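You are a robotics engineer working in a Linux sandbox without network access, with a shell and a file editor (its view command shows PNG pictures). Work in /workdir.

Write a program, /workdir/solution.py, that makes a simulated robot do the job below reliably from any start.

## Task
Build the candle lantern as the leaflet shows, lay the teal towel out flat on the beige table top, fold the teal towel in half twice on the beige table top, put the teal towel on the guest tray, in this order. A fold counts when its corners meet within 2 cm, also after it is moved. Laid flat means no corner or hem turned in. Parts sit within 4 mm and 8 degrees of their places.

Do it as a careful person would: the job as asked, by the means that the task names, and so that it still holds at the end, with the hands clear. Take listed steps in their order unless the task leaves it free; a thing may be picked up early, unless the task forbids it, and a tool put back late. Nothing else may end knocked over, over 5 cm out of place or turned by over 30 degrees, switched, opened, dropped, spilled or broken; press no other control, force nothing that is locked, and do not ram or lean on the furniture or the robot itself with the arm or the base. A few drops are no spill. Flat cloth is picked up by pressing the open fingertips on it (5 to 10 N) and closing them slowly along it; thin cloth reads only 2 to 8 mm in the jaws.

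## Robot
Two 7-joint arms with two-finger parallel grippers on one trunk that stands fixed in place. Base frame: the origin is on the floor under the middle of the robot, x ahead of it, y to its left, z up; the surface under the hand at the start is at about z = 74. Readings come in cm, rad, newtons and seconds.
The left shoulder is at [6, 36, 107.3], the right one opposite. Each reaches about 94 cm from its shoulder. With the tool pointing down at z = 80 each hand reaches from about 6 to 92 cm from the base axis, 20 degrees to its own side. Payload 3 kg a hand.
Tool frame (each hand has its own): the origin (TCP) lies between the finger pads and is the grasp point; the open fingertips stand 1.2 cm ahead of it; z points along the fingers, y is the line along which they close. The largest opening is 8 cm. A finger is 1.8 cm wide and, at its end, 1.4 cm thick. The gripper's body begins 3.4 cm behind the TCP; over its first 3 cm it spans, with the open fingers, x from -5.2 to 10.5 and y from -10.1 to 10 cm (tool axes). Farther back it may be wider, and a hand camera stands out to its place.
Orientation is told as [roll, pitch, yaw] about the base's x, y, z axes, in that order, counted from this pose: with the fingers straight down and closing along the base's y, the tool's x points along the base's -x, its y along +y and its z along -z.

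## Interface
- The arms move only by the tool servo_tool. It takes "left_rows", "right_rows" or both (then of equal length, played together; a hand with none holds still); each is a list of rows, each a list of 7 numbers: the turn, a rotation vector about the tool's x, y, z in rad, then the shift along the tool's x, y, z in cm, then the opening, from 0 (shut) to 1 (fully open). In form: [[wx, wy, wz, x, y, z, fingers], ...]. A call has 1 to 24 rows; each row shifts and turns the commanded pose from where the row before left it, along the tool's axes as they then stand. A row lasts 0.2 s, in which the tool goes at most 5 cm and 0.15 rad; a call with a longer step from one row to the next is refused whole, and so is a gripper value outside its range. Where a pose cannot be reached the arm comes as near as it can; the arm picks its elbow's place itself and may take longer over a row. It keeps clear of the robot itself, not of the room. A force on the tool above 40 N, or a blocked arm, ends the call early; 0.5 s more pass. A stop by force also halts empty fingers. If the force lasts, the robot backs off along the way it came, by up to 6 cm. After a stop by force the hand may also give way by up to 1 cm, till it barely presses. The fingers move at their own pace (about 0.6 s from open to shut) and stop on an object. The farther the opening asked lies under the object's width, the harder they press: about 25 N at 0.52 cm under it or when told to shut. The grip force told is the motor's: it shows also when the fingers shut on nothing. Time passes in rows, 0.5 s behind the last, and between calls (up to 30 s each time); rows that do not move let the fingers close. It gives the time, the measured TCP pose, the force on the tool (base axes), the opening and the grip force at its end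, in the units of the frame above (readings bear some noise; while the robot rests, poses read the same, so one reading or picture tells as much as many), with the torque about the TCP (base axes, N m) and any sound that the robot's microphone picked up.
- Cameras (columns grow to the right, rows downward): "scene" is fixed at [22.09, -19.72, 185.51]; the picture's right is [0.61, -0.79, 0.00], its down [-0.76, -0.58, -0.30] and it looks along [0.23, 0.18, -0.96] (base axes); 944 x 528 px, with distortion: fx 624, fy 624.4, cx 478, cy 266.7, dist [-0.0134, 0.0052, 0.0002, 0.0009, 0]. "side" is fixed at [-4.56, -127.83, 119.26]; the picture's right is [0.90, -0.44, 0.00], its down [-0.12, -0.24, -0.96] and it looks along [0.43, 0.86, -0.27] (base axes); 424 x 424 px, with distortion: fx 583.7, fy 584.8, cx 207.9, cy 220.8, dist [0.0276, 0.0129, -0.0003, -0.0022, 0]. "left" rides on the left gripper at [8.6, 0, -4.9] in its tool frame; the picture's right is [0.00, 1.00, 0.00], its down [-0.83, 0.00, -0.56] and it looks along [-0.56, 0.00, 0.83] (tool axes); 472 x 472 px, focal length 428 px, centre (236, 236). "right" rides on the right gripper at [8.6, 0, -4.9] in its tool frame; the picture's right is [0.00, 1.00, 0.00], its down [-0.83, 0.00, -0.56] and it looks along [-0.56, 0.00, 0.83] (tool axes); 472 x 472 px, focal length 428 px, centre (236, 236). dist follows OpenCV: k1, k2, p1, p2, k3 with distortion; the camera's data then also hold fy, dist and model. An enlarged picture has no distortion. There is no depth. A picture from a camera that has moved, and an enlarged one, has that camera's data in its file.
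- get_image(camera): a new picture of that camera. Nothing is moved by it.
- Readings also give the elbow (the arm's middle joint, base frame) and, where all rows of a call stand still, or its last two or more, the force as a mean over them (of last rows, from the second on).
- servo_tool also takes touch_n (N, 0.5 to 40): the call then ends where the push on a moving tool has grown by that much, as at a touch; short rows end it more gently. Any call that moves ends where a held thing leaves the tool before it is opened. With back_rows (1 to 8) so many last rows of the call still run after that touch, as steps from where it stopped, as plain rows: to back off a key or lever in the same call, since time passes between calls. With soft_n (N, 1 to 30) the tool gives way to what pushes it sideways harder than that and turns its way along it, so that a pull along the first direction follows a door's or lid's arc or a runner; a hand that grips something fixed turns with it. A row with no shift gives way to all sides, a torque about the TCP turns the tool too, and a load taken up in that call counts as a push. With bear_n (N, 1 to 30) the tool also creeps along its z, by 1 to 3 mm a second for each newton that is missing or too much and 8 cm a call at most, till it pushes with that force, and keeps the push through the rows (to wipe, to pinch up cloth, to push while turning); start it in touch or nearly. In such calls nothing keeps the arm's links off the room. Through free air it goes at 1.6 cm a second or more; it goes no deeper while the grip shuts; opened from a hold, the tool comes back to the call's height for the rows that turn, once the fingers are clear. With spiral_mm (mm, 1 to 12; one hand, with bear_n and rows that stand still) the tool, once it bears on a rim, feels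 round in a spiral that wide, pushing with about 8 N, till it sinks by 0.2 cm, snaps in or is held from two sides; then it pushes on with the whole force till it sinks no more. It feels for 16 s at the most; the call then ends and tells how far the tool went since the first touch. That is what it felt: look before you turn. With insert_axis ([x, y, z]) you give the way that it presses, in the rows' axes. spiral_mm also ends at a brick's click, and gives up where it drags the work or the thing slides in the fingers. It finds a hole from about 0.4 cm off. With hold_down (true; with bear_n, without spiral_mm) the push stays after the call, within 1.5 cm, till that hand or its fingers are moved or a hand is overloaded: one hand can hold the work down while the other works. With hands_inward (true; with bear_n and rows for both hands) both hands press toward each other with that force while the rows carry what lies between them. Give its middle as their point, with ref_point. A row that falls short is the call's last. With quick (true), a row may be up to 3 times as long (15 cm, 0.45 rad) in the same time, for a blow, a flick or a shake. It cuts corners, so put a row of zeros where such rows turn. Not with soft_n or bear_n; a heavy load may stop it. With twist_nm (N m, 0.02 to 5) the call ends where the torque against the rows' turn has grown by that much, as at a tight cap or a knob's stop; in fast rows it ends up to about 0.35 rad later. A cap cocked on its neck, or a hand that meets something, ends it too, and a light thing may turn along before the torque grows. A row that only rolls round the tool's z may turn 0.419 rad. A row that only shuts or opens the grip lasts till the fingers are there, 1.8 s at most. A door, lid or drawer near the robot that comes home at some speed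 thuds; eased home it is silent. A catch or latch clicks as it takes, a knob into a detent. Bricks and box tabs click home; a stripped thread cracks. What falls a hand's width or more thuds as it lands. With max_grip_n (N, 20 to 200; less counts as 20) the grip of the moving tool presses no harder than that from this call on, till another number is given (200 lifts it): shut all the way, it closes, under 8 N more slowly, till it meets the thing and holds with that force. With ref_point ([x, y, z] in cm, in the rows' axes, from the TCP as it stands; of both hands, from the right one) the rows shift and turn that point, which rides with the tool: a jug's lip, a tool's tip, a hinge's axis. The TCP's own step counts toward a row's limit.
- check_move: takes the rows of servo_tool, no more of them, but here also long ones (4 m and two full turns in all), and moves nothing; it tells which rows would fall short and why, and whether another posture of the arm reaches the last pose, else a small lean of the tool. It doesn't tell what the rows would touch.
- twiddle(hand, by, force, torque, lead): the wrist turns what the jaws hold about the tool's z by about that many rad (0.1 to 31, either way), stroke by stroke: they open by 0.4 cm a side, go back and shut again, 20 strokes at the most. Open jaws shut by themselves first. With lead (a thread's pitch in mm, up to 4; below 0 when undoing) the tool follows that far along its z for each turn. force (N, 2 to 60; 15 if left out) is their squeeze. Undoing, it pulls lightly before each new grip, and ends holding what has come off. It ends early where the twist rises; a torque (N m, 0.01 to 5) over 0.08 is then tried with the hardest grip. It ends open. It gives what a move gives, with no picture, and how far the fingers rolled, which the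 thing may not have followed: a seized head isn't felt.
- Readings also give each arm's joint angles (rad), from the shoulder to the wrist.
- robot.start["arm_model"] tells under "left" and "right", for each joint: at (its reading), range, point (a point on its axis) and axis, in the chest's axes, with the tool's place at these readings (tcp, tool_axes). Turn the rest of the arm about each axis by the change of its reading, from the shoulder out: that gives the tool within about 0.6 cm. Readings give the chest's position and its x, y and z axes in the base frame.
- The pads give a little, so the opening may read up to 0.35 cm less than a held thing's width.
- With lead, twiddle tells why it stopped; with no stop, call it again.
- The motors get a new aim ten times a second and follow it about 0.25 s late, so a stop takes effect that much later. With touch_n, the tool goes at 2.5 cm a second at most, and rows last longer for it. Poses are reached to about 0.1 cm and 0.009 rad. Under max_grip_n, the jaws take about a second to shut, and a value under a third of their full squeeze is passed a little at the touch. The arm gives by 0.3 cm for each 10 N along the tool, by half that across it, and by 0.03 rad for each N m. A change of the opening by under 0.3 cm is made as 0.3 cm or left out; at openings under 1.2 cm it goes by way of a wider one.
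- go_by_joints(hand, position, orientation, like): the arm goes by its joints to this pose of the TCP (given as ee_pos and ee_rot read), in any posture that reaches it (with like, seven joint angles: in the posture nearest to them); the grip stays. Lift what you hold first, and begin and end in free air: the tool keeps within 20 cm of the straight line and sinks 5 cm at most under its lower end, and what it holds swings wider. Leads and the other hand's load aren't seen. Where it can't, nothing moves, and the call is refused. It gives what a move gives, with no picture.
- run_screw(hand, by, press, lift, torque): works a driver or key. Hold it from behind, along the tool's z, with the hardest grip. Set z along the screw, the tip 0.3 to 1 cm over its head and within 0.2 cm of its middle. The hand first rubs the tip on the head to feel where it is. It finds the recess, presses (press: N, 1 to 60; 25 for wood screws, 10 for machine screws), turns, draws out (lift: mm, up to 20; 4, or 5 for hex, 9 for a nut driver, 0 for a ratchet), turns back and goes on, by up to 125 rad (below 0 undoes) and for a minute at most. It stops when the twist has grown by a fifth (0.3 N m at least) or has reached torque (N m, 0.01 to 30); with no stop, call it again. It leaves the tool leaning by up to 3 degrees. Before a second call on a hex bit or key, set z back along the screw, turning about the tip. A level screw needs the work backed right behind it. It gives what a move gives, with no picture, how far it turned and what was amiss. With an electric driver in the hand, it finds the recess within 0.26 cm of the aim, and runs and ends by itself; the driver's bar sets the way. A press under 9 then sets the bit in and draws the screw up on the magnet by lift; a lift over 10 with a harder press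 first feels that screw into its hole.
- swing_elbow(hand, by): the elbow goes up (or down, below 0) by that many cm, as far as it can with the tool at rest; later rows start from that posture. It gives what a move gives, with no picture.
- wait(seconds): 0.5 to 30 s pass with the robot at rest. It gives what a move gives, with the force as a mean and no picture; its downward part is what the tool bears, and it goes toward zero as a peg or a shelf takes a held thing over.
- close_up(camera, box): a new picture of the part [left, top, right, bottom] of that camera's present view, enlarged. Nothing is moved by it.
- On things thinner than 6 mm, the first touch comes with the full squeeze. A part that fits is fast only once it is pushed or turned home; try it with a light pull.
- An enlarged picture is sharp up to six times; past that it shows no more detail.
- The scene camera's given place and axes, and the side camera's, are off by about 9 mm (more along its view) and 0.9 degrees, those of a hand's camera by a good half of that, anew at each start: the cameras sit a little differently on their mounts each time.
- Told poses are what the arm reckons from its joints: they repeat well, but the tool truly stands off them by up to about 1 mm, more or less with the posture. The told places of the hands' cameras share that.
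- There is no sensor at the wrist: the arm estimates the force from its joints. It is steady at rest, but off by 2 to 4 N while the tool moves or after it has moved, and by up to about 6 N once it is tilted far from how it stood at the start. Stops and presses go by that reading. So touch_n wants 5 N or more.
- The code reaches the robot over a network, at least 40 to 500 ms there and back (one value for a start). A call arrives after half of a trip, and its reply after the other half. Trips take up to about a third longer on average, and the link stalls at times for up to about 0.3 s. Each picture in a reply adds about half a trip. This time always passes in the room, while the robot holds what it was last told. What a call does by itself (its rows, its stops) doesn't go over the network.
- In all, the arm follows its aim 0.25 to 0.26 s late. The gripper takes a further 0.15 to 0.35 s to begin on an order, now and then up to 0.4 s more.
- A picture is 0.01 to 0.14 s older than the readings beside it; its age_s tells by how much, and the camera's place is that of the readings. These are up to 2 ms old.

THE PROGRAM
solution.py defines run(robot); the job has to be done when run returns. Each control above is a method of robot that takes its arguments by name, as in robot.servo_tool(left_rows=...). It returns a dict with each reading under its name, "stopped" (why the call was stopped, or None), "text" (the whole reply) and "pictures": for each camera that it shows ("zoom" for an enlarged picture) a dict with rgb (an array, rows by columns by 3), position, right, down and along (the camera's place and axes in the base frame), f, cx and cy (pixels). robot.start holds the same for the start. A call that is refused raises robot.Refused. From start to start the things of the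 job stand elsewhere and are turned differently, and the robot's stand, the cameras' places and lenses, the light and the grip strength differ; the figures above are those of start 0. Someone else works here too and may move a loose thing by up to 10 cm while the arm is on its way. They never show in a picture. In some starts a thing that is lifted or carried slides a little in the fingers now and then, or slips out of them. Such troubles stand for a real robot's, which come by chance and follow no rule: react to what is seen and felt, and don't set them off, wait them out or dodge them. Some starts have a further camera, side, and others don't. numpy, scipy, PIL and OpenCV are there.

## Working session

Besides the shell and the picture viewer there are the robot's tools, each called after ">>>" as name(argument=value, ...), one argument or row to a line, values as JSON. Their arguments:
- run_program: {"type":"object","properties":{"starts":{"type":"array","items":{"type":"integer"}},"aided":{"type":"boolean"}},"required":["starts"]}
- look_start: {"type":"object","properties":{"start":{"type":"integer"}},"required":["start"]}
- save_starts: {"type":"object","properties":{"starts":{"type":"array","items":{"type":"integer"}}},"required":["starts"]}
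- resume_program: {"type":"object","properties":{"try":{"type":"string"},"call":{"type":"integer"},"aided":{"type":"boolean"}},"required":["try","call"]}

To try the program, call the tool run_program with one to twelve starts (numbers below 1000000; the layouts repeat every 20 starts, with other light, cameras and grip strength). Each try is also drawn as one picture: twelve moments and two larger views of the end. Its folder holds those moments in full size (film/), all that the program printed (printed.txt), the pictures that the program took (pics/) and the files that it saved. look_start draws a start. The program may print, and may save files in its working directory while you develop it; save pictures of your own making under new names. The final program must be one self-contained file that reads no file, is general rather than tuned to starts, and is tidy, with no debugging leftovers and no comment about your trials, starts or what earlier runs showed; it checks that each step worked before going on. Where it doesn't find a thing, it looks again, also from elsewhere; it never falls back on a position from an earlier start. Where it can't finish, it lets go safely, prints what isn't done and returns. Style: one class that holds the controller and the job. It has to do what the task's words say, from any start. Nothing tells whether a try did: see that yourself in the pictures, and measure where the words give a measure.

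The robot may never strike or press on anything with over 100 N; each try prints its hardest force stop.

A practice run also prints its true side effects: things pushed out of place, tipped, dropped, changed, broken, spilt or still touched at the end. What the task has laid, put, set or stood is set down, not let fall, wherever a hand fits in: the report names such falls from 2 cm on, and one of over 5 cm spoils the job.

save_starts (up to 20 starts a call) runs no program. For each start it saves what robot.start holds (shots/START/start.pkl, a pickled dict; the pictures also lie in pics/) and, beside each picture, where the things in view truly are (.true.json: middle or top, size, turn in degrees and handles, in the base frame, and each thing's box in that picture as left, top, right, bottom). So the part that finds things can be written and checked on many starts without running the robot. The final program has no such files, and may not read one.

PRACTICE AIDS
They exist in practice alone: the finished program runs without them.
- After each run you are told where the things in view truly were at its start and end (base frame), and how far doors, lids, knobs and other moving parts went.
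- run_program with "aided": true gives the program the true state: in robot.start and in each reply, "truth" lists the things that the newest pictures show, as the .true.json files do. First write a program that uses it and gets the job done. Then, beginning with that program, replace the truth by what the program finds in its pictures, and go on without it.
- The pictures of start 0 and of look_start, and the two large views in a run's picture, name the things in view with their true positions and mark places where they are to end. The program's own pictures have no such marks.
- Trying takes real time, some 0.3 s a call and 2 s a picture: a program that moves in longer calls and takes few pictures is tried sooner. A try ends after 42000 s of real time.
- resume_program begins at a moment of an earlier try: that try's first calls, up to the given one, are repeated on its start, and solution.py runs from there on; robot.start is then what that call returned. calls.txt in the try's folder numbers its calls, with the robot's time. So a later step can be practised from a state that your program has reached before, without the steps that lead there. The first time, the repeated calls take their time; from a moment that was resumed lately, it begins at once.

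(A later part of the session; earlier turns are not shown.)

```bash
cd /workdir; sed -n 1,520p src/main.py
```

```text
"""Builds the candle lantern, lays the teal towel flat, folds it twice and puts it on the guest tray.

Lengths are in cm and angles in rad, in the robot's base frame. Things are found with the two hand
cameras. A step that goes wrong raises RuntimeError; the job then looks again and repeats the step.
"""
import itertools
import math
from types import SimpleNamespace as Record

import cv2
import numpy as np
from scipy import ndimage
from scipy.optimize import least_squares
from scipy.spatial.transform import Rotation

HANDS = ("left", "right")
SIDE = {"left": 1, "right": -1}
OTHER = {"left": "right", "right": "left"}
OPEN = 8.0
TABLE = 74.0
CELL = 0.2                                      # grid of the maps of the table
GRID_X, GRID_Y = np.arange(14, 104, CELL), np.arange(-76, 76, CELL)

# In the leaflet's order. Heights count from the part's foot, but seat and lip (the highest thing
# that the foot must pass on its way in) count from the table.
PARTS = {
    "cup": Record(radii=(2.9, 2.65), height=2.2, grip=2.3, seat=0.6, lip=1.6),
    "candle": Record(radii=(1.85,), height=5.2, grip=4.2, seat=1.0, lip=2.8),
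    "chimney": Record(radii=(2.6, 2.37), height=8.4, grip=6.6, seat=0.95, lip=6.5),
}
POCKET = Record(radii=(2.975,), height=1.55)
TRAY = Record(length=35.0, width=22.0, height=2.2, floor=0.6, pocket=13.5, bay=-3.5, bay_size=(26.5, 20.6))
LEAFLET = Record(width=42.0, height=26.5, depth=19.3, lean=0.49)
TOWEL = Record(length=44.6, width=29.5, thick=0.55)
TUNE = Record(psi=-0.15, near=0.6, far=-0.1, margin=4.6, end=5.0, apex=10.4, gape=3.2, extra=1.5, drift=0.0)


def vec(*values):
    return np.array(values, float)


def unit(v):
    return v / (np.linalg.norm(v) + 1e-9)


def across(v):
    return vec(-v[1], v[0])


def heading(v):
    return math.atan2(v[1], v[0])


def wrap(angle):
    return (angle + math.pi) % (2 * math.pi) - math.pi


def above(xy, height):
    return vec(xy[0], xy[1], TABLE + height)


def attitude(yaw=0.0, pitch=0.0, roll=0.0):
    """The tool's axes, as columns, for an orientation as the robot tells it."""
    return Rotation.from_euler("xyz", [roll, pitch, yaw]).as_matrix() @ np.diag([-1.0, 1.0, -1.0])


def tilted(axes, way, angle):
    """The axes turned so that the wrist leans by that angle toward a level direction."""
    return Rotation.from_rotvec(angle * vec(*across(way), 0)).as_matrix() @ axes


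def on_tips(point, axes, opening=None):
    """The pose that has the middle of the fingertips at a point."""
    return point - 1.2 * axes[:, 2], axes, opening


def yaw_of(axes):
    return wrap(heading(axes[:, 1]) - math.pi / 2)


def lattice(*ranges):
    return np.stack(np.meshgrid(*ranges, indexing="ij"), -1).reshape(-1, len(ranges))


def largest(mask):
    labels, count = ndimage.label(mask)
    return labels == 1 + np.argmax(np.bincount(labels.ravel())[1:]) if count else mask


def cells(mask):
    return np.argwhere(mask) * CELL + (GRID_X[0], GRID_Y[0])


def rectangle(points):
    """The smallest rectangle round the points: its middle, length, width and long axis."""
    middle, (length, width), angle = cv2.minAreaRect(points.astype(np.float32))
    axis = vec(math.cos(math.radians(angle)), math.sin(math.radians(angle)))
    if length < width:
        length, width, axis = width, length, across(axis)
    return Record(middle=vec(*middle), length=length + CELL, width=width + CELL, axis=axis)


# Points on the open fingers, and on the gripper's body, camera and wrist, in tool axes.
FINGERS = lattice([-0.9, 0.9], [-5.4, 5.4], [1.2, -1])
HULL = np.vstack([
    lattice(np.linspace(-5.2, 4, 5), np.linspace(-10.2, 10.2, 9), [-3.4, -7, -11]),
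    lattice(np.linspace(6, 11, 3), [-3.5, 0, 3.5], [-3.4, -7, -11]),
    lattice([-7, 0, 7], [-7, 0, 7], [-16, -22, -28]),
])


class Job:
    def __init__(self, robot):
        self.robot = robot
        self.state = {}
        self.pose = {}
        self.opening = dict.fromkeys(HANDS, OPEN)
        self.mount = {hand: np.zeros(6) for hand in HANDS}    # how far each camera sits off its told place
        self.wood = {}                                        # the table's colour in each camera
        self.places = {}                                      # where the foot of each lantern part is
        self.last_seen = {}
        self.held = dict.fromkeys(HANDS)
        self.tray = self.pocket = self.leaflet = self.heap = None
        self.near = self.wall = None                          # the table's near and left edges
        self.note(robot.start)

    # ------------------------------------------------------------------ moving

    def note(self, reply):
        self.state.update(reply)
        for hand in HANDS:
            roll, pitch, yaw = self.state[hand + "_ee_rot"]
            self.pose[hand] = (vec(*self.state[hand + "_ee_pos"]), attitude(yaw, pitch, roll))

    def at(self, hand):
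        return self.pose[hand][0]

    def gap(self, hand):
        return self.state[hand + "_finger_gap"]

    def play(self, steps, **options):
        """Plays each hand's list of (position, axes, opening), a row each; returns why it stopped."""
        count = len(next(iter(steps.values())))
        before = dict(self.pose)
        for first in range(0, count, 24):
            rows = {}
            for hand, poses in steps.items():
                rows[hand + "_rows"] = []
                for position, axes, opening in poses[first:first + 24]:
                    old_position, old_axes = before[hand]
                    turn = Rotation.from_matrix(old_axes.T @ axes).as_rotvec()
                    shift = old_axes.T @ (position - old_position)
                    rows[hand + "_rows"].append([*turn.tolist(), *shift.tolist(), float(opening / OPEN)])
                    before[hand], self.opening[hand] = (position, axes), opening
            reply = self.robot.servo_tool(**rows, **options)
            self.note(reply)
            if reply["stopped"]:
                return reply["stopped"]
        return None

    def move(self, paths, speed=4.6, **options):
        """Takes each hand through its waypoints (position, axes, opening); what is left out stays.

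        speed is in cm a row. With touch_n it returns whether the hand touched something.
        """
        if "left" in paths and self.wall and self.state["left_elbow"][1] > max(39, self.wall - 15):
            self.raise_elbow()
        keys = [{hand: (*self.pose[hand], self.opening[hand]) for hand in paths}]
        for index in range(max(map(len, paths.values()))):
            key = {}
            for hand, path in paths.items():
                given = path[index] if index < len(path) else ()
                key[hand] = tuple(old if new is None else new
                                  for old, new in itertools.zip_longest(keys[-1][hand], given))
            keys.append(key)
        spans = [max(max(np.linalg.norm(b[hand][0] - a[hand][0]) / speed,
                         Rotation.from_matrix(a[hand][1].T @ b[hand][1]).magnitude() / 0.14, 1e-3)
                     for hand in paths) for a, b in zip(keys, keys[1:])]
        marks = np.r_[0, np.cumsum(spans)]
        weights = np.ones(math.ceil(marks[-1] + 1))
        weights[[0, -1]] = 0.5
        steps = {hand: [] for hand in paths}
        for mark in np.cumsum(weights) / weights.sum() * marks[-1]:
            index = int(np.clip(np.searchsorted(marks, mark) - 1, 0, len(spans) - 1))
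            share = (mark - marks[index]) / spans[index]
            for hand in paths:
                (start, axes, _), (end, end_axes, opening) = keys[index][hand], keys[index + 1][hand]
                turn = Rotation.from_rotvec(Rotation.from_matrix(axes.T @ end_axes).as_rotvec() * share)
                steps[hand].append((start + (end - start) * share, axes @ turn.as_matrix(), opening))
        stopped = self.play(steps, **options)
        if stopped and "as was asked" not in stopped:
            raise RuntimeError(stopped)
        return bool(stopped)

    def raise_elbow(self):
        """Brings the left elbow back over its shoulder, away from the wall."""
        try:
            self.note(self.robot.swing_elbow(hand="left", by=15))
        except self.robot.Refused:
            pass

    def rise(self, hands, by, speed=3.0):
        self.move({hand: [(self.at(hand) + (0, 0, by),)] for hand in hands}, speed)

    def travel(self, goals, height=20.0):
        """Takes each hand to its (position, axes, opening), going up before it goes across."""
        self.move({hand: [(above(self.at(hand), max(self.at(hand)[2] - TABLE, min(height, goal[0][2] - TABLE))),), goal]
                   for hand, goal in goals.items()})

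    def fingers(self, hands, openings, **options):
        return self.play({hand: [(*self.pose[hand], opening) for opening in openings] for hand in hands}, **options)

    def park(self, hand):
        """Lifts a hand out of the way and gives its arm a plain posture, the elbow over the shoulder."""
        home = vec(58, min(self.wall - 15, 42) if hand == "left" else -38, TABLE + 44)
        if hand == "left" and self.at(hand)[0] < 46:
            self.travel({hand: (vec(54, self.at(hand)[1] + 4, max(self.at(hand)[2], TABLE + 18)),)}, 13)
        if np.linalg.norm(self.at(hand) - home) > 2:
            self.travel({hand: (home, attitude(), OPEN)})
        if abs(self.state[hand + "_joint angles"][2]) > 0.3:
            swing = -SIDE[hand] * heading(home[:2] - (6, 36 * SIDE[hand]))
            try:
                self.note(self.robot.go_by_joints(hand=hand, position=home.tolist(), orientation=[0, 0, 0],
                                                  like=[swing, -0.1, 0, 2.1, 0, 1.1, swing]))
            except self.robot.Refused:
                pass

    @staticmethod
    def strain(hand, position, axes):
        """How far a pose lies outside what the arm reaches with ease; 0 inside."""
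        shoulder, forward = vec(6, 36 * SIDE[hand], 107.3), axes[:, 2]
        arm = position - 20.7 * forward - shoulder
        reach = np.linalg.norm(arm - 8.8 * unit(arm - (arm @ forward) * forward))
        roll = wrap(SIDE[hand] * (yaw_of(axes) - heading(arm)) + 0.8)
        return max(0, 23 - reach, reach - 70.5, -SIDE[hand] * position[1] - 23) + 10 * max(0, abs(roll) - 2.6)

    def room(self, position, axes, ignore=None):
        """The least distance between the open gripper at a pose and the things round it."""
        points = position + np.vstack([FINGERS, HULL]) @ axes.T
        xy, height = points[:, :2], points[:, 2] - TABLE
        gaps = [height[len(FINGERS):] + 0.5, self.wall - points[:, 1],
                np.maximum(np.linalg.norm(xy - self.pocket[:2], axis=1) - 4, height - 10)]
        for name, foot in self.places.items():
            if name != ignore:
                gaps.append(np.maximum(np.linalg.norm(xy - foot[:2], axis=1) - PARTS[name].radii[0] - 0.7,
                                       points[:, 2] - foot[2] - PARTS[name].height + 0.7))
        along, side = np.abs((xy - self.tray.middle) @ np.c_[self.tray.axis, across(self.tray.axis)]).T
        gaps.append(np.max([along - TRAY.length / 2, side - TRAY.width / 2, height - TRAY.height + 0.7], 0))
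        depth, side = ((xy - self.leaflet.foot) @ np.c_[self.leaflet.back, across(self.leaflet.back)]).T
        gaps.append(np.max([np.abs(side) - LEAFLET.width / 2, depth - LEAFLET.depth, height - LEAFLET.height,
                            height * math.sin(LEAFLET.lean) - depth * math.cos(LEAFLET.lean)], 0))
        return min(map(np.min, gaps))

    def stance(self, hand, position, yaws, pitches=(0, 0.15, -0.15, 0.3, 0.45), ignore=None):
        """The best axes for working at a position; yaws maps each allowed yaw to what it costs."""
        choices = []
        for (yaw, cost), pitch in itertools.product(yaws.items(), pitches):
            axes = attitude(yaw, pitch)
            cost += 2 * abs(pitch) + 2 * self.strain(hand, position, axes)
            cost += 2 * max(0, 2 - self.room(position, axes, ignore))
            choices.append(Record(cost=cost, axes=axes, yaw=yaw, pitch=pitch))
        return min(choices, key=lambda choice: choice.cost)

    @staticmethod
    def viewpoint(target, height, pitch, yaw=0.0):
        """The open hand's pose from which its camera, so high over a point, has that point in the middle."""
        axes = attitude(yaw, pitch)
        sight = axes @ (-0.561, 0, 0.828)
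        return target + sight * height / sight[2] - axes @ (8.6, 0, -4.9), axes, OPEN

    def overlook(self, hand, spot, height, pitch):
        """A viewpoint over a spot on the table; a lower and more slanting one where the arm needs it."""
        poses = [self.viewpoint(above(spot, 0), height - 20 * less, pitch - less) for less in np.arange(0, 0.55, 0.1)]
        for position, _, _ in poses:
            position[1] = SIDE[hand] * max(SIDE[hand] * position[1], -14)
        return min(poses, key=lambda pose: self.strain(hand, pose[0] + (2, 0, 1), pose[1]))

    # ------------------------------------------------------------------ seeing

    def look(self, hand):
        """A picture with its colour gradients, its colours relative to the wood, and where no finger is."""
        picture = self.robot.get_image(camera=hand)["pictures"][hand]
        rgb = picture["rgb"].astype(np.float32)
        red, green, blue = cv2.split(np.log(cv2.GaussianBlur(rgb, (0, 0), 0.9) + 8))
        tint = np.dstack([red - green, blue - green, green])
        if hand not in self.wood:
            self.wood[hand] = np.median(tint[(tint[..., 0] > 0.05) & (tint[..., 1] < -0.2)
                                             & (green >= np.median(green))], 0)
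        smooth = np.log(cv2.GaussianBlur(rgb, (0, 0), 1.2) + 20)
        free = np.ones(green.shape, np.float32)
        slot = int(max(0, 18 * self.gap(hand) - 25))
        free[355:, :236 - slot] = free[355:, 236 + slot:] = 0
        return Record(hand=hand, picture=picture, tint=tint - self.wood[hand], free=free,
                      slopes=[cv2.Sobel(smooth, -1, dx, 1 - dx, scale=0.125) for dx in (1, 0)])

    def in_camera(self, view, points, mount=None):
        """Points of the base frame in the camera's own axes."""
        mount = self.mount[view.hand] if mount is None else mount
        axes = np.array([view.picture[name] for name in ("right", "down", "along")], float)
        origin = view.picture["position"] + mount[:3] @ axes
        return (points - origin) @ (Rotation.from_rotvec(mount[3:]).as_matrix() @ axes).T

    def pixels(self, view, points):
        local = self.in_camera(view, points)
        centre = view.picture["cx"], view.picture["cy"]
        return (view.picture["f"] * local[..., :2] / np.maximum(local[..., 2:], 1) + centre).astype(np.float32)

    def chart(self, view, height):
        """A view as a map of the level plane at that height: three layers of colour, and where it saw."""
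        pixels = self.pixels(view, lattice(GRID_X, GRID_Y, [TABLE + height])).reshape(len(GRID_X), -1, 2)
        seen = cv2.remap(view.free, pixels, None, cv2.INTER_LINEAR) > 0.99
        return *cv2.split(cv2.remap(view.tint, pixels, None, cv2.INTER_LINEAR)), seen

    def ring_scores(self, view, radii, centres, angles):
        """How clearly the view shows level circles of these radii round each centre, from 0 to 1."""
        spokes = np.c_[np.cos(angles), np.sin(angles), 0 * angles]
        ring = np.vstack([radius * spokes for radius in radii])
        tangents = np.cross((0, 0, 0.02), ring)
        scores = []
        for batch in np.array_split(centres, 1 + len(centres) // 5000):
            pixels = self.pixels(view, batch[:, None] + ring)
            way = self.pixels(view, batch[:, None] + ring + tangents) - pixels
            way /= np.linalg.norm(way, axis=-1, keepdims=True) + 1e-9
            slope_u, slope_v = (cv2.remap(slope, pixels, None, cv2.INTER_LINEAR) for slope in view.slopes)
            edge = np.maximum(0, np.linalg.norm(slope_u * way[..., 1:] - slope_v * way[..., :1], axis=-1)
                              - np.linalg.norm(slope_u * way[..., :1] + slope_v * way[..., 1:], axis=-1))
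            scores.append((edge / (edge + 0.025)).mean(1))
        return np.concatenate(scores)

    def fit_ring(self, view, radii, guess, span, depth=0.0, angles=np.linspace(0, 2 * math.pi, 48, endpoint=False)):
        """The centre of the best ring within span of a guess (and depth of its height), and its score."""
        step = 0.1
        for _ in range(3):
            centres = guess + lattice(*(np.arange(-round(s / step), round(s / step) + 1) * step
                                        for s in (span, span, depth)))
            scores = self.ring_scores(view, radii, centres, angles)
            guess, span, depth, step = centres[scores.argmax()], step, min(depth, step), step / 3
        return guess, scores.max()

    def calibrate(self, hand, radii, centre, views):
        """Finds how the camera sits on its mount from views of one ring at a known height."""
        sightings = []
        for view in views:
            seen, score = self.fit_ring(view, radii, centre, 1.8, 1.0)
            if score > 0.4:
                sightings.append((view, self.in_camera(view, seen)))

        def misfit(unknowns):
            parts = [unknowns[:3] / 0.35, unknowns[3:6] / 0.006]
            for view, seen in sightings:
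                local = self.in_camera(view, vec(*unknowns[6:], centre[2]), unknowns[:6])
                parts.append((local[:2] - seen[:2] * local[2] / seen[2]) / (0.01 + 0.001 * seen[2]))
                parts.append([(local[2] - seen[2]) / (0.05 + 0.0006 * seen[2] ** 2)])
            return np.concatenate(parts)

        if len(sightings) < 3:
            return False
        fit = least_squares(misfit, np.r_[np.zeros(6), centre[:2]], x_scale=[1, 1, 1, 0.02, 0.02, 0.02, 1, 1])
        if np.abs(fit.fun).max() > 5:
            return False
        self.mount[hand] = fit.x[:6]
        return True

    def views_from(self, hand, poses):
        for pose in poses:
            self.travel({hand: pose})
            yield self.look(hand)

    def find_tray(self):
        """Finds the dark tray and the pocket at its far end; returns the view that showed them."""
        spots = [(55, -40), (50, -50), (62, -30), (48, -25), (66, -48)]
        if self.tray:
            spots.insert(0, self.tray.middle)
        for view in self.views_from("right", [self.overlook("right", spot, 55, 0.3) for spot in spots]):
            red, blue, light, seen = self.chart(view, TRAY.height)
            dark = ndimage.binary_closing(seen & (red + blue > 0.13) & (red > 0) & (light < -0.35), iterations=2)
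            dark = largest(ndimage.binary_opening(ndimage.binary_fill_holes(dark), iterations=3))
            if not dark.any():
                continue
            tray = rectangle(cells(dark))
            if abs(tray.length - TRAY.length) < 2.5 and abs(tray.width - TRAY.width) < 2.5:
                tray.axis *= np.sign(tray.axis[0])
                self.tray = tray
                self.pocket = above(tray.middle + TRAY.pocket * tray.axis, POCKET.height)
                return view
        raise RuntimeError("the tray was not found")

    def find_edges(self, views):
        """Finds the table's near and left edges, where the wood gives way to grey."""
        greys = []
        for view in views:
            red, blue, _, seen = self.chart(view, 0)
            greys.append(np.ma.masked_array(blue - red, ~seen))
        grey = np.ma.mean(np.ma.stack(greys), 0)

        def edge(band, axis, places, outward):
            profile = np.where(band.count(axis) > 25, np.ma.median(band, axis).filled(0), np.nan)
            shown = ~np.isnan(profile)
            wood = largest(ndimage.binary_closing(shown & (np.nan_to_num(profile) < 0.09), iterations=3))
            return outward * np.max(outward * places[wood])

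        self.near = edge(grey[:, GRID_Y > self.tray.middle[1] + 15], 1, GRID_X, -1)
        self.wall = edge(grey[(GRID_X > self.near + 2) & (GRID_X < self.near + 32)], 0, GRID_Y, 1)

    def find_leaflet(self, views, least):
        """Finds the foot of the standing leaflet: a line with wood before it and paper behind it."""
        votes = 0
        for view in views:
            red, blue, _, seen = self.chart(view, 0)
            paper = (blue - red > 0.3) & (red + blue / 2 > -0.12)
            votes = votes + seen * (1.0 * paper - (np.abs(blue - red) < 0.12))
        votes = np.sign(votes).astype(np.float32)[::2, ::2]
        offsets = lattice(*[np.arange(-65, 66) * 2 * CELL] * 2)
        best = (0, None, None)
        for angle in np.radians(np.arange(-30, 31, 1.5)):
            back = vec(math.cos(angle), math.sin(angle))
            depth, side = offsets @ back, np.abs(offsets @ across(back)) - LEAFLET.width / 2
            inside = (depth > 0) & (depth < 2) & (side < 0)
            kernel = (2.0 * inside - ((np.abs(depth) < 2) & (side < 3))).reshape(131, 131)
            scores = cv2.filter2D(votes, -1, kernel / np.abs(kernel).sum(), borderType=cv2.BORDER_CONSTANT)
            row, column = np.unravel_index(scores.argmax(), scores.shape)
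            if scores.max() > best[0]:
                best = scores.max(), vec(GRID_X[2 * row], GRID_Y[2 * column]), back
        if best[0] > least:
            self.leaflet = Record(foot=best[1], back=best[2])

    def find_parts(self, names, views):
        """Finds standing parts by their rims, which agree between the views only at the right height."""
        ground = lattice(np.arange(self.near + 1, self.near + 58, 0.3), np.arange(-62, self.wall, 0.3))
        shape = (len(np.unique(ground[:, 0])), -1)
        angles = np.linspace(0, 2 * math.pi, 20, endpoint=False)
        depth, side = ((ground - self.leaflet.foot) @ np.c_[self.leaflet.back, across(self.leaflet.back)]).T
        barred = (np.linalg.norm(ground - self.pocket[:2], axis=1) < 5) | ((depth > -1) & (np.abs(side) < LEAFLET.width / 2))
        found = {}
        for name in names:
            part = PARTS[name]
            centres = np.c_[ground, np.full(len(ground), TABLE + part.height)]
            total, count = np.zeros(len(ground)), np.zeros(len(ground))
            for view in views:
                inner = ndimage.minimum_filter(view.free, 41, mode="constant")
                column, row = np.clip(self.pixels(view, centres), 0, len(inner) - 1).astype(int).T
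                seen = inner[row, column] > 0
                if seen.any():
                    scores = np.zeros(len(ground))
                    scores[seen] = self.ring_scores(view, part.radii[:1], centres[seen], angles)
                    total += seen * np.log(ndimage.maximum_filter(scores.reshape(shape), 3).ravel() + 0.02)
                    count += seen
            scores = np.exp((total + math.log(0.4)) / (count + 1))
            scores[(count < 2) | barred] = 0
            for other, foot in {**self.places, **found}.items():
                if other in found or other not in names:
                    scores[np.linalg.norm(ground - foot[:2], axis=1) < 4] = 0
            if scores.max() > 0.5:
                found[name] = above(ground[scores.argmax()], 0)
        self.places.update(found)
        return found

    def part_views(self):
        """Views of the left part of the table, where the lantern's parts are laid out."""
        left = min(self.wall - 22, 43)
        spots = [(20, left - 14), (20, left), (32, left - 3), (32, left - 17)]
        return list(self.views_from("left", [self.overlook("left", (self.near + x, y), 52, 0.45) for x, y in spots]))

    def survey(self):
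        """Finds the tray, the table's edges, the leaflet and the parts, and calibrates both cameras."""
        self.travel({"left": self.viewpoint(above((46, 28), 0), 56, 0.5)})
        far_view = self.find_tray()
        self.find_edges([self.look("left")])
        views = self.part_views()
        self.find_edges(views)
        for shift, least in ((0, 0.6), (8, 0.55), (-8, 0.45)):
            spot = self.near + 34 + shift, self.tray.middle[1] + 26
            views += self.views_from("right", [self.overlook("right", spot, 52, 0.3)])
            self.find_leaflet(views, least)
            if self.leaflet:
                break
        else:
            raise RuntimeError("the leaflet was not found")
        self.find_parts(list(PARTS), views[:4])
        for _ in range(3):
            poses = [self.viewpoint(self.pocket, *stance)
                     for stance in ((19, 0.4, 0), (10, 0, 0), (13, 0, 1.3), (18, 0, 0.2), (13, 0, -1.5))]
            poses = [pose for pose in poses if self.strain("right", *pose[:2]) < 1]
            if self.calibrate("right", POCKET.radii, self.pocket, [far_view, *self.views_from("right", poses)]):
                break
            far_view = self.find_tray()
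        else:
            raise RuntimeError("the tray's pocket was not found")
        self.find_tray()
        self.park("right")
        for name in sorted(self.places, key=lambda name: np.linalg.norm(self.places[name][:2] - (55, 25))):
            rim = self.places[name] + (0, 0, PARTS[name].height)
            poses = [self.viewpoint(rim, 20, *stance) for stance in ((0.2, -1.0), (0.2, 0), (0.2, 1.0), (0, 0.5))]
            poses = [pose for pose in poses if self.strain("left", *pose[:2]) < 1 and self.room(*pose[:2]) > 2]
            if len(poses) > 2 and self.calibrate("left", PARTS[name].radii, rim, list(self.views_from("left", poses[:3]))):
                break

    def find_towel(self, view, height=0.4):
        """The towel's outline in a view: its points, area and rectangle, and its tips, sharpest first."""
        red, blue, _, seen = self.chart(view, height)
        mask = ndimage.binary_opening(seen & (red + blue / 2 < -0.15) & (red < -0.2))
        mask = largest(ndimage.binary_fill_holes(ndimage.binary_closing(mask, iterations=2)))
        points = cells(mask)
        if len(points) * CELL ** 2 < 15:
            return None
        disc = cv2.getStructuringElement(cv2.MORPH_ELLIPSE, (25, 25)).astype(np.float32)
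        angles = 360 * cv2.filter2D((mask | ~seen).astype(np.float32), -1, disc / disc.sum())
        rim = mask & ~ndimage.binary_erosion(mask) & (angles < max(155, angles[mask].min() + 10))
        tips = []
        for angle, point in sorted(zip(angles[rim], cells(rim)), key=lambda pair: pair[0]):
            if all(np.linalg.norm(point - tip.point) > 2.6 for tip in tips):
                inward = unit(points[np.linalg.norm(points - point, axis=1) < 4.5].mean(0) - point)
                tips.append(Record(point=point, inward=inward, angle=float(angle)))
        return Record(points=points, area=len(points) * CELL ** 2, tips=tips, box=rectangle(points), view=view,
                      whole=not (ndimage.binary_dilation(mask, iterations=3) & ~seen).any())

    def hem_score(self, view, start, end):
        """The share of the way between two points along which the view shows an unbroken hem."""
        shares, offsets = lattice(np.linspace(0.08, 0.92, 50), np.arange(-2.5, 2.55, 0.1)).T
        points = start + np.outer(shares, end - start) + np.outer(offsets, unit(across(end - start)))
```

```bash
cd /workdir; sed -n 520,840p src/main.py
```

```text
        points = start + np.outer(shares, end - start) + np.outer(offsets, unit(across(end - start)))
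        pixels = self.pixels(view, np.c_[points, np.full(len(points), TABLE + 0.8)]).reshape(50, -1, 2)
        strip = cv2.remap(view.tint, pixels, None, cv2.INTER_LINEAR)
        steps = np.linalg.norm(ndimage.gaussian_filter(strip, (0.8, 1, 0), order=(0, 1, 0)), axis=2)
        best = np.zeros(steps.shape[1])
        for row in np.clip(steps / 0.02 - 0.5, 0, 1):
            best = ndimage.maximum_filter1d(best, 5) + row
        return best.max() / len(steps)

    # ------------------------------------------------------------------ the lantern

    def sight_ring(self, hand, radii, guess, axes):
        """Hovers over a ring and measures its centre, always from the same place in the tool's axes."""
        for _ in range(3):
            self.travel({hand: (guess - axes @ (2.5, 0, 13), axes)})
            view = self.look(hand)
            centre, score = self.fit_ring(view, radii, guess, 2.0)
            if score < 0.45:
                return None, view
            if np.linalg.norm(centre - guess) < 0.8:
                break
            guess = centre
        return centre, view

    def foot_offset(self, view, name):
        """How far along the tool's x a held part's foot stands, by the arc that faces the camera."""
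        part, (position, axes) = PARTS[name], self.pose[view.hand]
        angles = heading(axes[:, 0]) + np.linspace(-1.15, 1.15, 48)
        foot, score = self.fit_ring(view, part.radii[:1], position - (0, 0, part.grip), 0.9, angles=angles)
        return (foot - position)[:2] @ axes[:2, 0] if score > 0.4 else None

    def search(self, name):
        """Looks for a part that is not where it was: round that place, then all over the table."""
        sweeps = [("left", [(self.near + x, self.wall - y) for x in (10, 24, 36) for y in (22, 38)]),
                  ("right", [(self.near + x, self.tray.middle[1] + y) for y in (44, 22, 2) for x in (10, 24, 36)])]
        if name in self.last_seen:
            spot = self.last_seen.pop(name)[:2]
            spot[1] = min(spot[1], self.wall - 20)
            sweeps.insert(0, ("left" if spot[1] > 5 else "right", spot + [(0, -6), (0, 5), (9, 0)]))
        for hand, spots in sweeps:
            self.park(OTHER[hand])
            poses = [self.overlook(hand, (max(x, 40), y), 50, 0.45 if x > 36 else 0.7) for x, y in spots]
            if self.find_parts([name], list(self.views_from(hand, poses))):
                return
        raise RuntimeError(f"the {name} was not found standing")

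    def part_stance(self, hand, name, foot, pitches):
        yaws = {yaw: 0.4 * abs(yaw) for yaw in np.arange(-1.8, 1.81, 0.2)}
        return self.stance(hand, foot + (0, 0, PARTS[name].grip), yaws, pitches, ignore=name)

    def pick(self, hand, name):
        """Takes a part by its sides and lifts it gently. It looks twice on the way down."""
        part, foot = PARTS[name], self.places[name]
        stance = self.part_stance(hand, name, foot, (0, 0.15, 0.3, 0.45, -0.15) if hand == "left" else (0,))
        self.opening[hand] = OPEN
        rim, _ = self.sight_ring(hand, part.radii, foot + (0, 0, part.height), stance.axes)
        if rim is not None:
            self.move({hand: [(rim + (0, 0, 6),), (rim + (0, 0, 3),)]}, 3)
            nearer, score = self.fit_ring(self.look(hand), part.radii, rim, 1.0)
        if rim is None or score < 0.4 or np.linalg.norm(nearer - rim) > 0.6:
            self.last_seen[name] = self.places.pop(name)
            raise RuntimeError(f"the {name} is no longer where it was")
        self.places[name] = foot = rim - (0, 0, part.height)
        grip = foot + (0, 0, part.grip)
        if self.move({hand: [(grip,)]}, 0.5, touch_n=9) and self.at(hand)[2] > grip[2] + 0.4:
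            raise RuntimeError(f"the fingers met something on the way down to the {name}")
        self.fingers([hand], [0])
        if not -0.6 < self.gap(hand) - 2 * part.radii[0] < 0.3:
            raise RuntimeError(f"the fingers missed the {name}")
        self.held[hand] = name
        expected = (foot - self.at(hand))[:2] @ self.pose[hand][1][:2, 0]
        seen = self.foot_offset(self.look(hand), name) if hand == "right" else None
        self.rise([hand], 8, 1.0)
        del self.places[name]
        return Record(pitch=stance.pitch, bias=seen - expected if seen is not None and abs(seen - expected) < 0.35 else 0)

    def free_spot(self, hands):
        """A place on the table, away from the other things, that these hands reach."""
        def freedom(xy):
            gaps = [np.linalg.norm(xy - foot[:2]) - 9 for foot in self.places.values()]
            gaps.append(np.linalg.norm(self.heap - xy, axis=1).min() - 5)
            gaps += [4 - 2 * self.strain(hand, above(xy, height), attitude()) for hand in hands for height in (3, 20)]
            return min(gaps) - 0.02 * np.linalg.norm(xy - self.at(hands[0])[:2]) - 0.2 * max(0, xy[1] - 14)

        spots = lattice(self.near + np.arange(7, 29, 2), np.arange(self.tray.middle[1] + 20, self.wall - 14, 2))
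        return above(max(spots, key=freedom), 0)

    def set_down(self, hand, foot, pitch=0.0):
        name = self.held[hand]
        grip = foot + (0, 0, PARTS[name].grip)
        axes = self.part_stance(hand, name, foot, (pitch,)).axes
        self.travel({hand: (grip + (0, 0, 9), axes)})
        self.move({hand: [(grip + (0, 0, 1.5),)]}, 3)
        self.move({hand: [(grip - (0, 0, 0.6),)]}, 0.3, touch_n=6)
        self.fingers([hand], [OPEN])
        self.held[hand], self.places[name] = None, foot
        self.rise([hand], 12)

    def insert(self, name, bias):
        """Lowers the held part into its seat, lets go once it is home, and checks how it stands."""
        part, cup = PARTS[name], PARTS["cup"]
        radii, height = (POCKET.radii, POCKET.height) if name == "cup" else (cup.radii, cup.seat + cup.height)
        axes = attitude()
        self.travel({"right": (above(self.pocket[:2] - 14 * self.tray.axis + (0, 15), part.grip + 9), axes)})
        for _ in range(4):
            target, view = self.sight_ring("right", radii, above(self.pocket, height), axes)
            if target is None:
                raise RuntimeError(f"the seat of the {name} is no longer where it was")
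            self.pocket = above(target, POCKET.height)
            offset = self.foot_offset(view, name)
            if offset is None or abs(offset - bias) > 0.7:
                raise RuntimeError(f"the {name} has slid in the fingers")
            home = above(target - (offset - bias) * axes[:, 0], part.seat + part.grip)
            self.move({"right": [(above(home, part.lip + part.grip + 3),), (above(home, part.lip + part.grip + 1),)]}, 2.5)
            self.move({"right": [(home - (0, 0, 0.5),)]}, 0.4, touch_n=6)
            if 0.35 < self.at("right")[2] - home[2] < 2.3:
                self.fingers(["right"], [0, 0], bear_n=8, spiral_mm=3)
            if abs(self.at("right")[2] - home[2]) < 0.35:
                break
            self.rise(["right"], part.lip + 1, 1.5)
        else:
            raise RuntimeError(f"the {name} does not go into its seat")
        self.fingers(["right"], [OPEN])
        self.held["right"], self.places[name] = None, above(target, part.seat)
        self.move({"right": [(above(self.at("right"), part.seat + part.height + 3),)]}, 2)
        if not self.seated(name):
            raise RuntimeError(f"the {name} does not stand in its seat")
        del self.places[name]

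    def seated(self, name):
        part = PARTS[name]
        rim, _ = self.sight_ring("right", part.radii, above(self.pocket, part.seat + part.height), attitude())
        return rim is not None and np.linalg.norm((rim - self.pocket)[:2]) < 0.55

    def build_lantern(self):
        self.survey()
        self.heap = self.look_at_towel().points[::20]
        for name in PARTS:
            for _ in range(6):
                try:
                    if name not in self.places:
                        self.search(name)
                    if self.strain("right", self.places[name] + (3, 3, 20), attitude()) > 0:
                        self.park("right")
                        pitch = self.pick("left", name).pitch
                        self.set_down("left", self.free_spot(HANDS), pitch)
                    self.park("left")
                    self.insert(name, self.pick("right", name).bias)
                    break
                except RuntimeError as trouble:
                    print(f"Setback: {trouble}")
                    self.let_go()
                    self.park("left")
                    self.find_tray()
            else:
                raise RuntimeError(f"the {name} could not be put in its place")

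    # ------------------------------------------------------------------ handling cloth

    @property
    def bench(self):
        """The free stretch of table between the tray, the leaflet and the robot."""
        right = self.tray.middle[1] + (np.abs(self.tray.axis) @ (TRAY.width, TRAY.length)) / 2
        ends = [self.leaflet.foot + side * LEAFLET.width / 2 * across(self.leaflet.back) for side in (-1, 1)]
        return Record(near=max(self.near + 1.3, 25.5), far=min(end[0] for end in ends), middle=max(0, right + 29.5))

    def look_at_towel(self, spot=None, height=58):
        """Looks for the towel with the right hand, moving on till it sees all of it."""
        self.park("left")
        middle = vec(max(self.near + 16.5, 42), self.bench.middle)
        spots = [middle if spot is None else spot, middle + (8, -25), middle + (8, 15), self.tray.middle]
        towel = None
        for _ in range(4):
            self.travel({"right": self.overlook("right", spots.pop(0) + (0.11 * height, 0), height, 0.4)})
            towel = self.find_towel(self.look("right")) or towel
            if towel and towel.whole:
                break
            if towel:
                spots.insert(0, towel.box.middle)
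                height = 60
        if not towel:
            raise RuntimeError("the towel was not found")
        return towel

    def pinch(self, grips, opening, layers=1, start=5.3, outward=None):
        """Presses the open fingertips on the cloth and closes them slowly along it; grips maps each hand
        to a spot and its axes. Returns the hands that came up empty.

        With outward, the spot is that of the inner fingertip, which stays there while the outer one,
        set lower, comes from beyond the hem and so takes all the layers.
        """
        def pose(hand, gap, height):
            spot, axes = grips[hand]
            point = above(spot, height)
            if outward is not None:
                sign = np.sign(axes[:2, 1] @ outward)
                axes = tilted(axes, sign * axes[:2, 1], min(0.25, 0.3 * layers / gap) if layers > 1 else 0.08)
                point += sign * axes[:, 1] * gap / 2
            return on_tips(point, axes, gap)

        self.move({hand: [pose(hand, opening, start + 3), pose(hand, opening, start)] for hand in grips}, 3)
        if any(np.linalg.norm(self.at(hand) - pose(hand, opening, start)[0]) > 1 for hand in grips):
            raise RuntimeError("the towel lies out of reach")
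        resting = np.mean([self.state[hand + "_wrist_force"][2] for hand in grips])
        self.move({hand: [pose(hand, opening, 0.3 * layers + (0.1 if outward is None else -0.2))] for hand in grips},
                  0.5, touch_n=8)
        gaps = [opening] * 2 + list(np.arange(opening, 0.7 + 0.45 * layers, -0.36))
        while gaps:
            steps = {}
            for hand in grips:
                height = self.at(hand)[2] - pose(hand, gaps[0], 0)[0][2]
                steps[hand] = [pose(hand, gap, height) for gap in gaps] + [(*pose(hand, gaps[-1] - 0.4, height)[:2], 0)] * 2
            if not self.play(steps, bear_n=10 + float(np.clip(resting - 0.5, -1.5, 2.5))):
                break
            gaps = [gap for gap in gaps[1:] if gap < max(map(self.gap, grips)) - 0.1]
        else:
            self.fingers(grips, [0, 0])
        for hand in grips:
            self.held[hand] = "towel"
        goals = {hand: [(self.at(hand) + (0, 0, 2.0),)] for hand in grips}
        try:
            self.move(goals, 1.5)
        except RuntimeError:
            self.move(goals, 1.5)
        missed = [hand for hand in grips if self.gap(hand) < 0.15]
        for hand in missed:
            self.held[hand] = None
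        return missed

    def check_hold(self, hands, least=0.1):
        if any(self.gap(hand) < least for hand in hands):
            raise RuntimeError("the towel slipped out of the fingers")

    def release(self, hands, opening=4.0, still=None):
        """Opens the fingers slowly; with still, the finger that lies that way stays where it is."""
        steps = {}
        for hand in hands:
            position, axes = self.pose[hand]
            shift = 0 if still is None else -axes[:, 1] * np.sign(axes[:2, 1] @ still) / 2
            steps[hand] = [(position + shift * (gap - self.gap(hand)) + (0, 0, 0.03 * row), axes, gap)
                           for row, gap in enumerate(np.linspace(self.gap(hand) + 0.8, opening, 7), 1)]
            self.held[hand] = None
        self.play(steps)

    def turn_out(self, way, opening):
        """Lets go of a hem that has curled back, and sweeps it over with the trailing fingers."""
        self.release(HANDS, opening, way)
        sweep = ((opening / 2 + 0.5, 0.1), (opening / 2 + 3.7, 2.3), (opening / 2 + 3.7, 8))
        self.move({hand: [(self.at(hand) + (*(ahead * way), up), tilted(self.pose[hand][1], -way, 0.1)) for ahead, up in sweep]
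                   for hand in HANDS}, 2)

    # ------------------------------------------------------------------ laying the towel flat

    def tip_grip(self, hand, tip, closing, inset=3.2, turn=0.0):
        """Where and how to pinch a tip, the fingers closing about along the given direction."""
        xy = tip.point + inset * tip.inward
        yaws = {}
        for flip, (skew, cost) in itertools.product((-1, 1), ((0, 0), (-0.4, 1), (0.4, 1), (-0.8, 2), (0.8, 2), (1.57, 3))):
            yaw = wrap(heading(closing) + flip * math.pi / 2 + skew)
            later = SIDE[hand] * wrap(yaw + turn)
            yaws[yaw] = cost + 0.5 * abs(later + 0.6) + 3 * max(0, later - 1.4, -2.2 - later)
        stance = self.stance(hand, above(xy, 1.6), yaws)
        stance.xy = xy
        return stance

    def take_tip(self, hand, tip, crosswise=False):
        """Pinches a tip of the towel after a closer look; returns the way the cloth ran from it."""
        for attempt in range(4):
            grip = self.tip_grip(hand, tip, across(tip.inward) if crosswise else tip.inward)
            self.travel({hand: (above(tip.point + 2 * tip.inward, 16), grip.axes, OPEN)})
            towel = self.find_towel(self.look(hand))
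            tips = [seen for seen in (towel.tips if towel else []) if np.linalg.norm(seen.point - tip.point) < 4 + attempt]
            if tips:
                tip = min(tips, key=lambda seen: np.linalg.norm(seen.point - tip.point) + seen.angle / 30)
            elif not towel or np.linalg.norm(towel.points - tip.point - 3 * tip.inward, axis=1).min() > 1:
                break
            grip = self.tip_grip(hand, tip, across(tip.inward) if crosswise else tip.inward, 3.2 + 0.6 * attempt)
            if not self.pinch({hand: (grip.xy, grip.axes)}, 6.0 if attempt or crosswise else 5.0):
                return wrap(heading(tip.inward) - grip.yaw)
            crosswise = not crosswise
        raise RuntimeError("a tip of the towel could not be pinched")

    def stretch(self, span, yaws):
        """Lifts the towel with both hands and draws it taut; returns how far apart the hands are."""
        bench = self.bench
        x = max(bench.near + 23, 53)
        self.move({hand: [(above(self.at(hand), max(12, self.at(hand)[2] - TABLE)),),
                          (above((x, bench.middle + SIDE[hand] * span / 2), 34), attitude(yaws[hand]))]
                   for hand in HANDS})
        for _ in range(3):
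            self.check_hold(HANDS)
            self.move({hand: [(above((x, bench.middle + SIDE[hand] * 27), 34),)] for hand in HANDS}, 0.5, touch_n=5)
            span = self.at("left")[1] - self.at("right")[1]
            if span > 53 or self.state["right_wrist_force"][1] - self.state["left_wrist_force"][1] > 4:
                break
        self.check_hold(HANDS)
        return span

    def spread(self, span, yaws, length, margin):
        """Lays the towel, which hangs so long from both hands, on the bench from the far side to the near.
        Its hem meets the table in motion, so that it trails out. margin is the cloth in the fingers."""
        bench = self.bench
        end = bench.near + margin
        run = min(length + 8, bench.far + 0.3 - end)

        def path(hand, points):
            y = bench.middle + SIDE[hand] * span / 2
            axes = self.stance(hand, above((end, y), 2.4), {yaws[hand]: 0}).axes
            return [(above((end + back, y), height), axes) for back, height in points]

        self.move({hand: path(hand, [(run, length + 1.2)]) for hand in HANDS}, 3)
        self.note(self.robot.wait(seconds=1.5))
        self.check_hold(HANDS)
        curve = [(run - 3, length + 0.2), (run - 11, length - 2.7), (0.42 * run, 0.6 * length), (3.5, 4.4), (0, 2.4)]
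        self.move({hand: path(hand, curve) for hand in HANDS}, 4.8)

    def trail(self, hand):
        """Hangs the towel from one hand and draws its end along the table; returns the tip of that end."""
        free, side = OTHER[hand], SIDE[hand]
        x, y = max(self.near + 18, 47), self.bench.middle
        for top, low in ((58, 22), (34, 9)):
```

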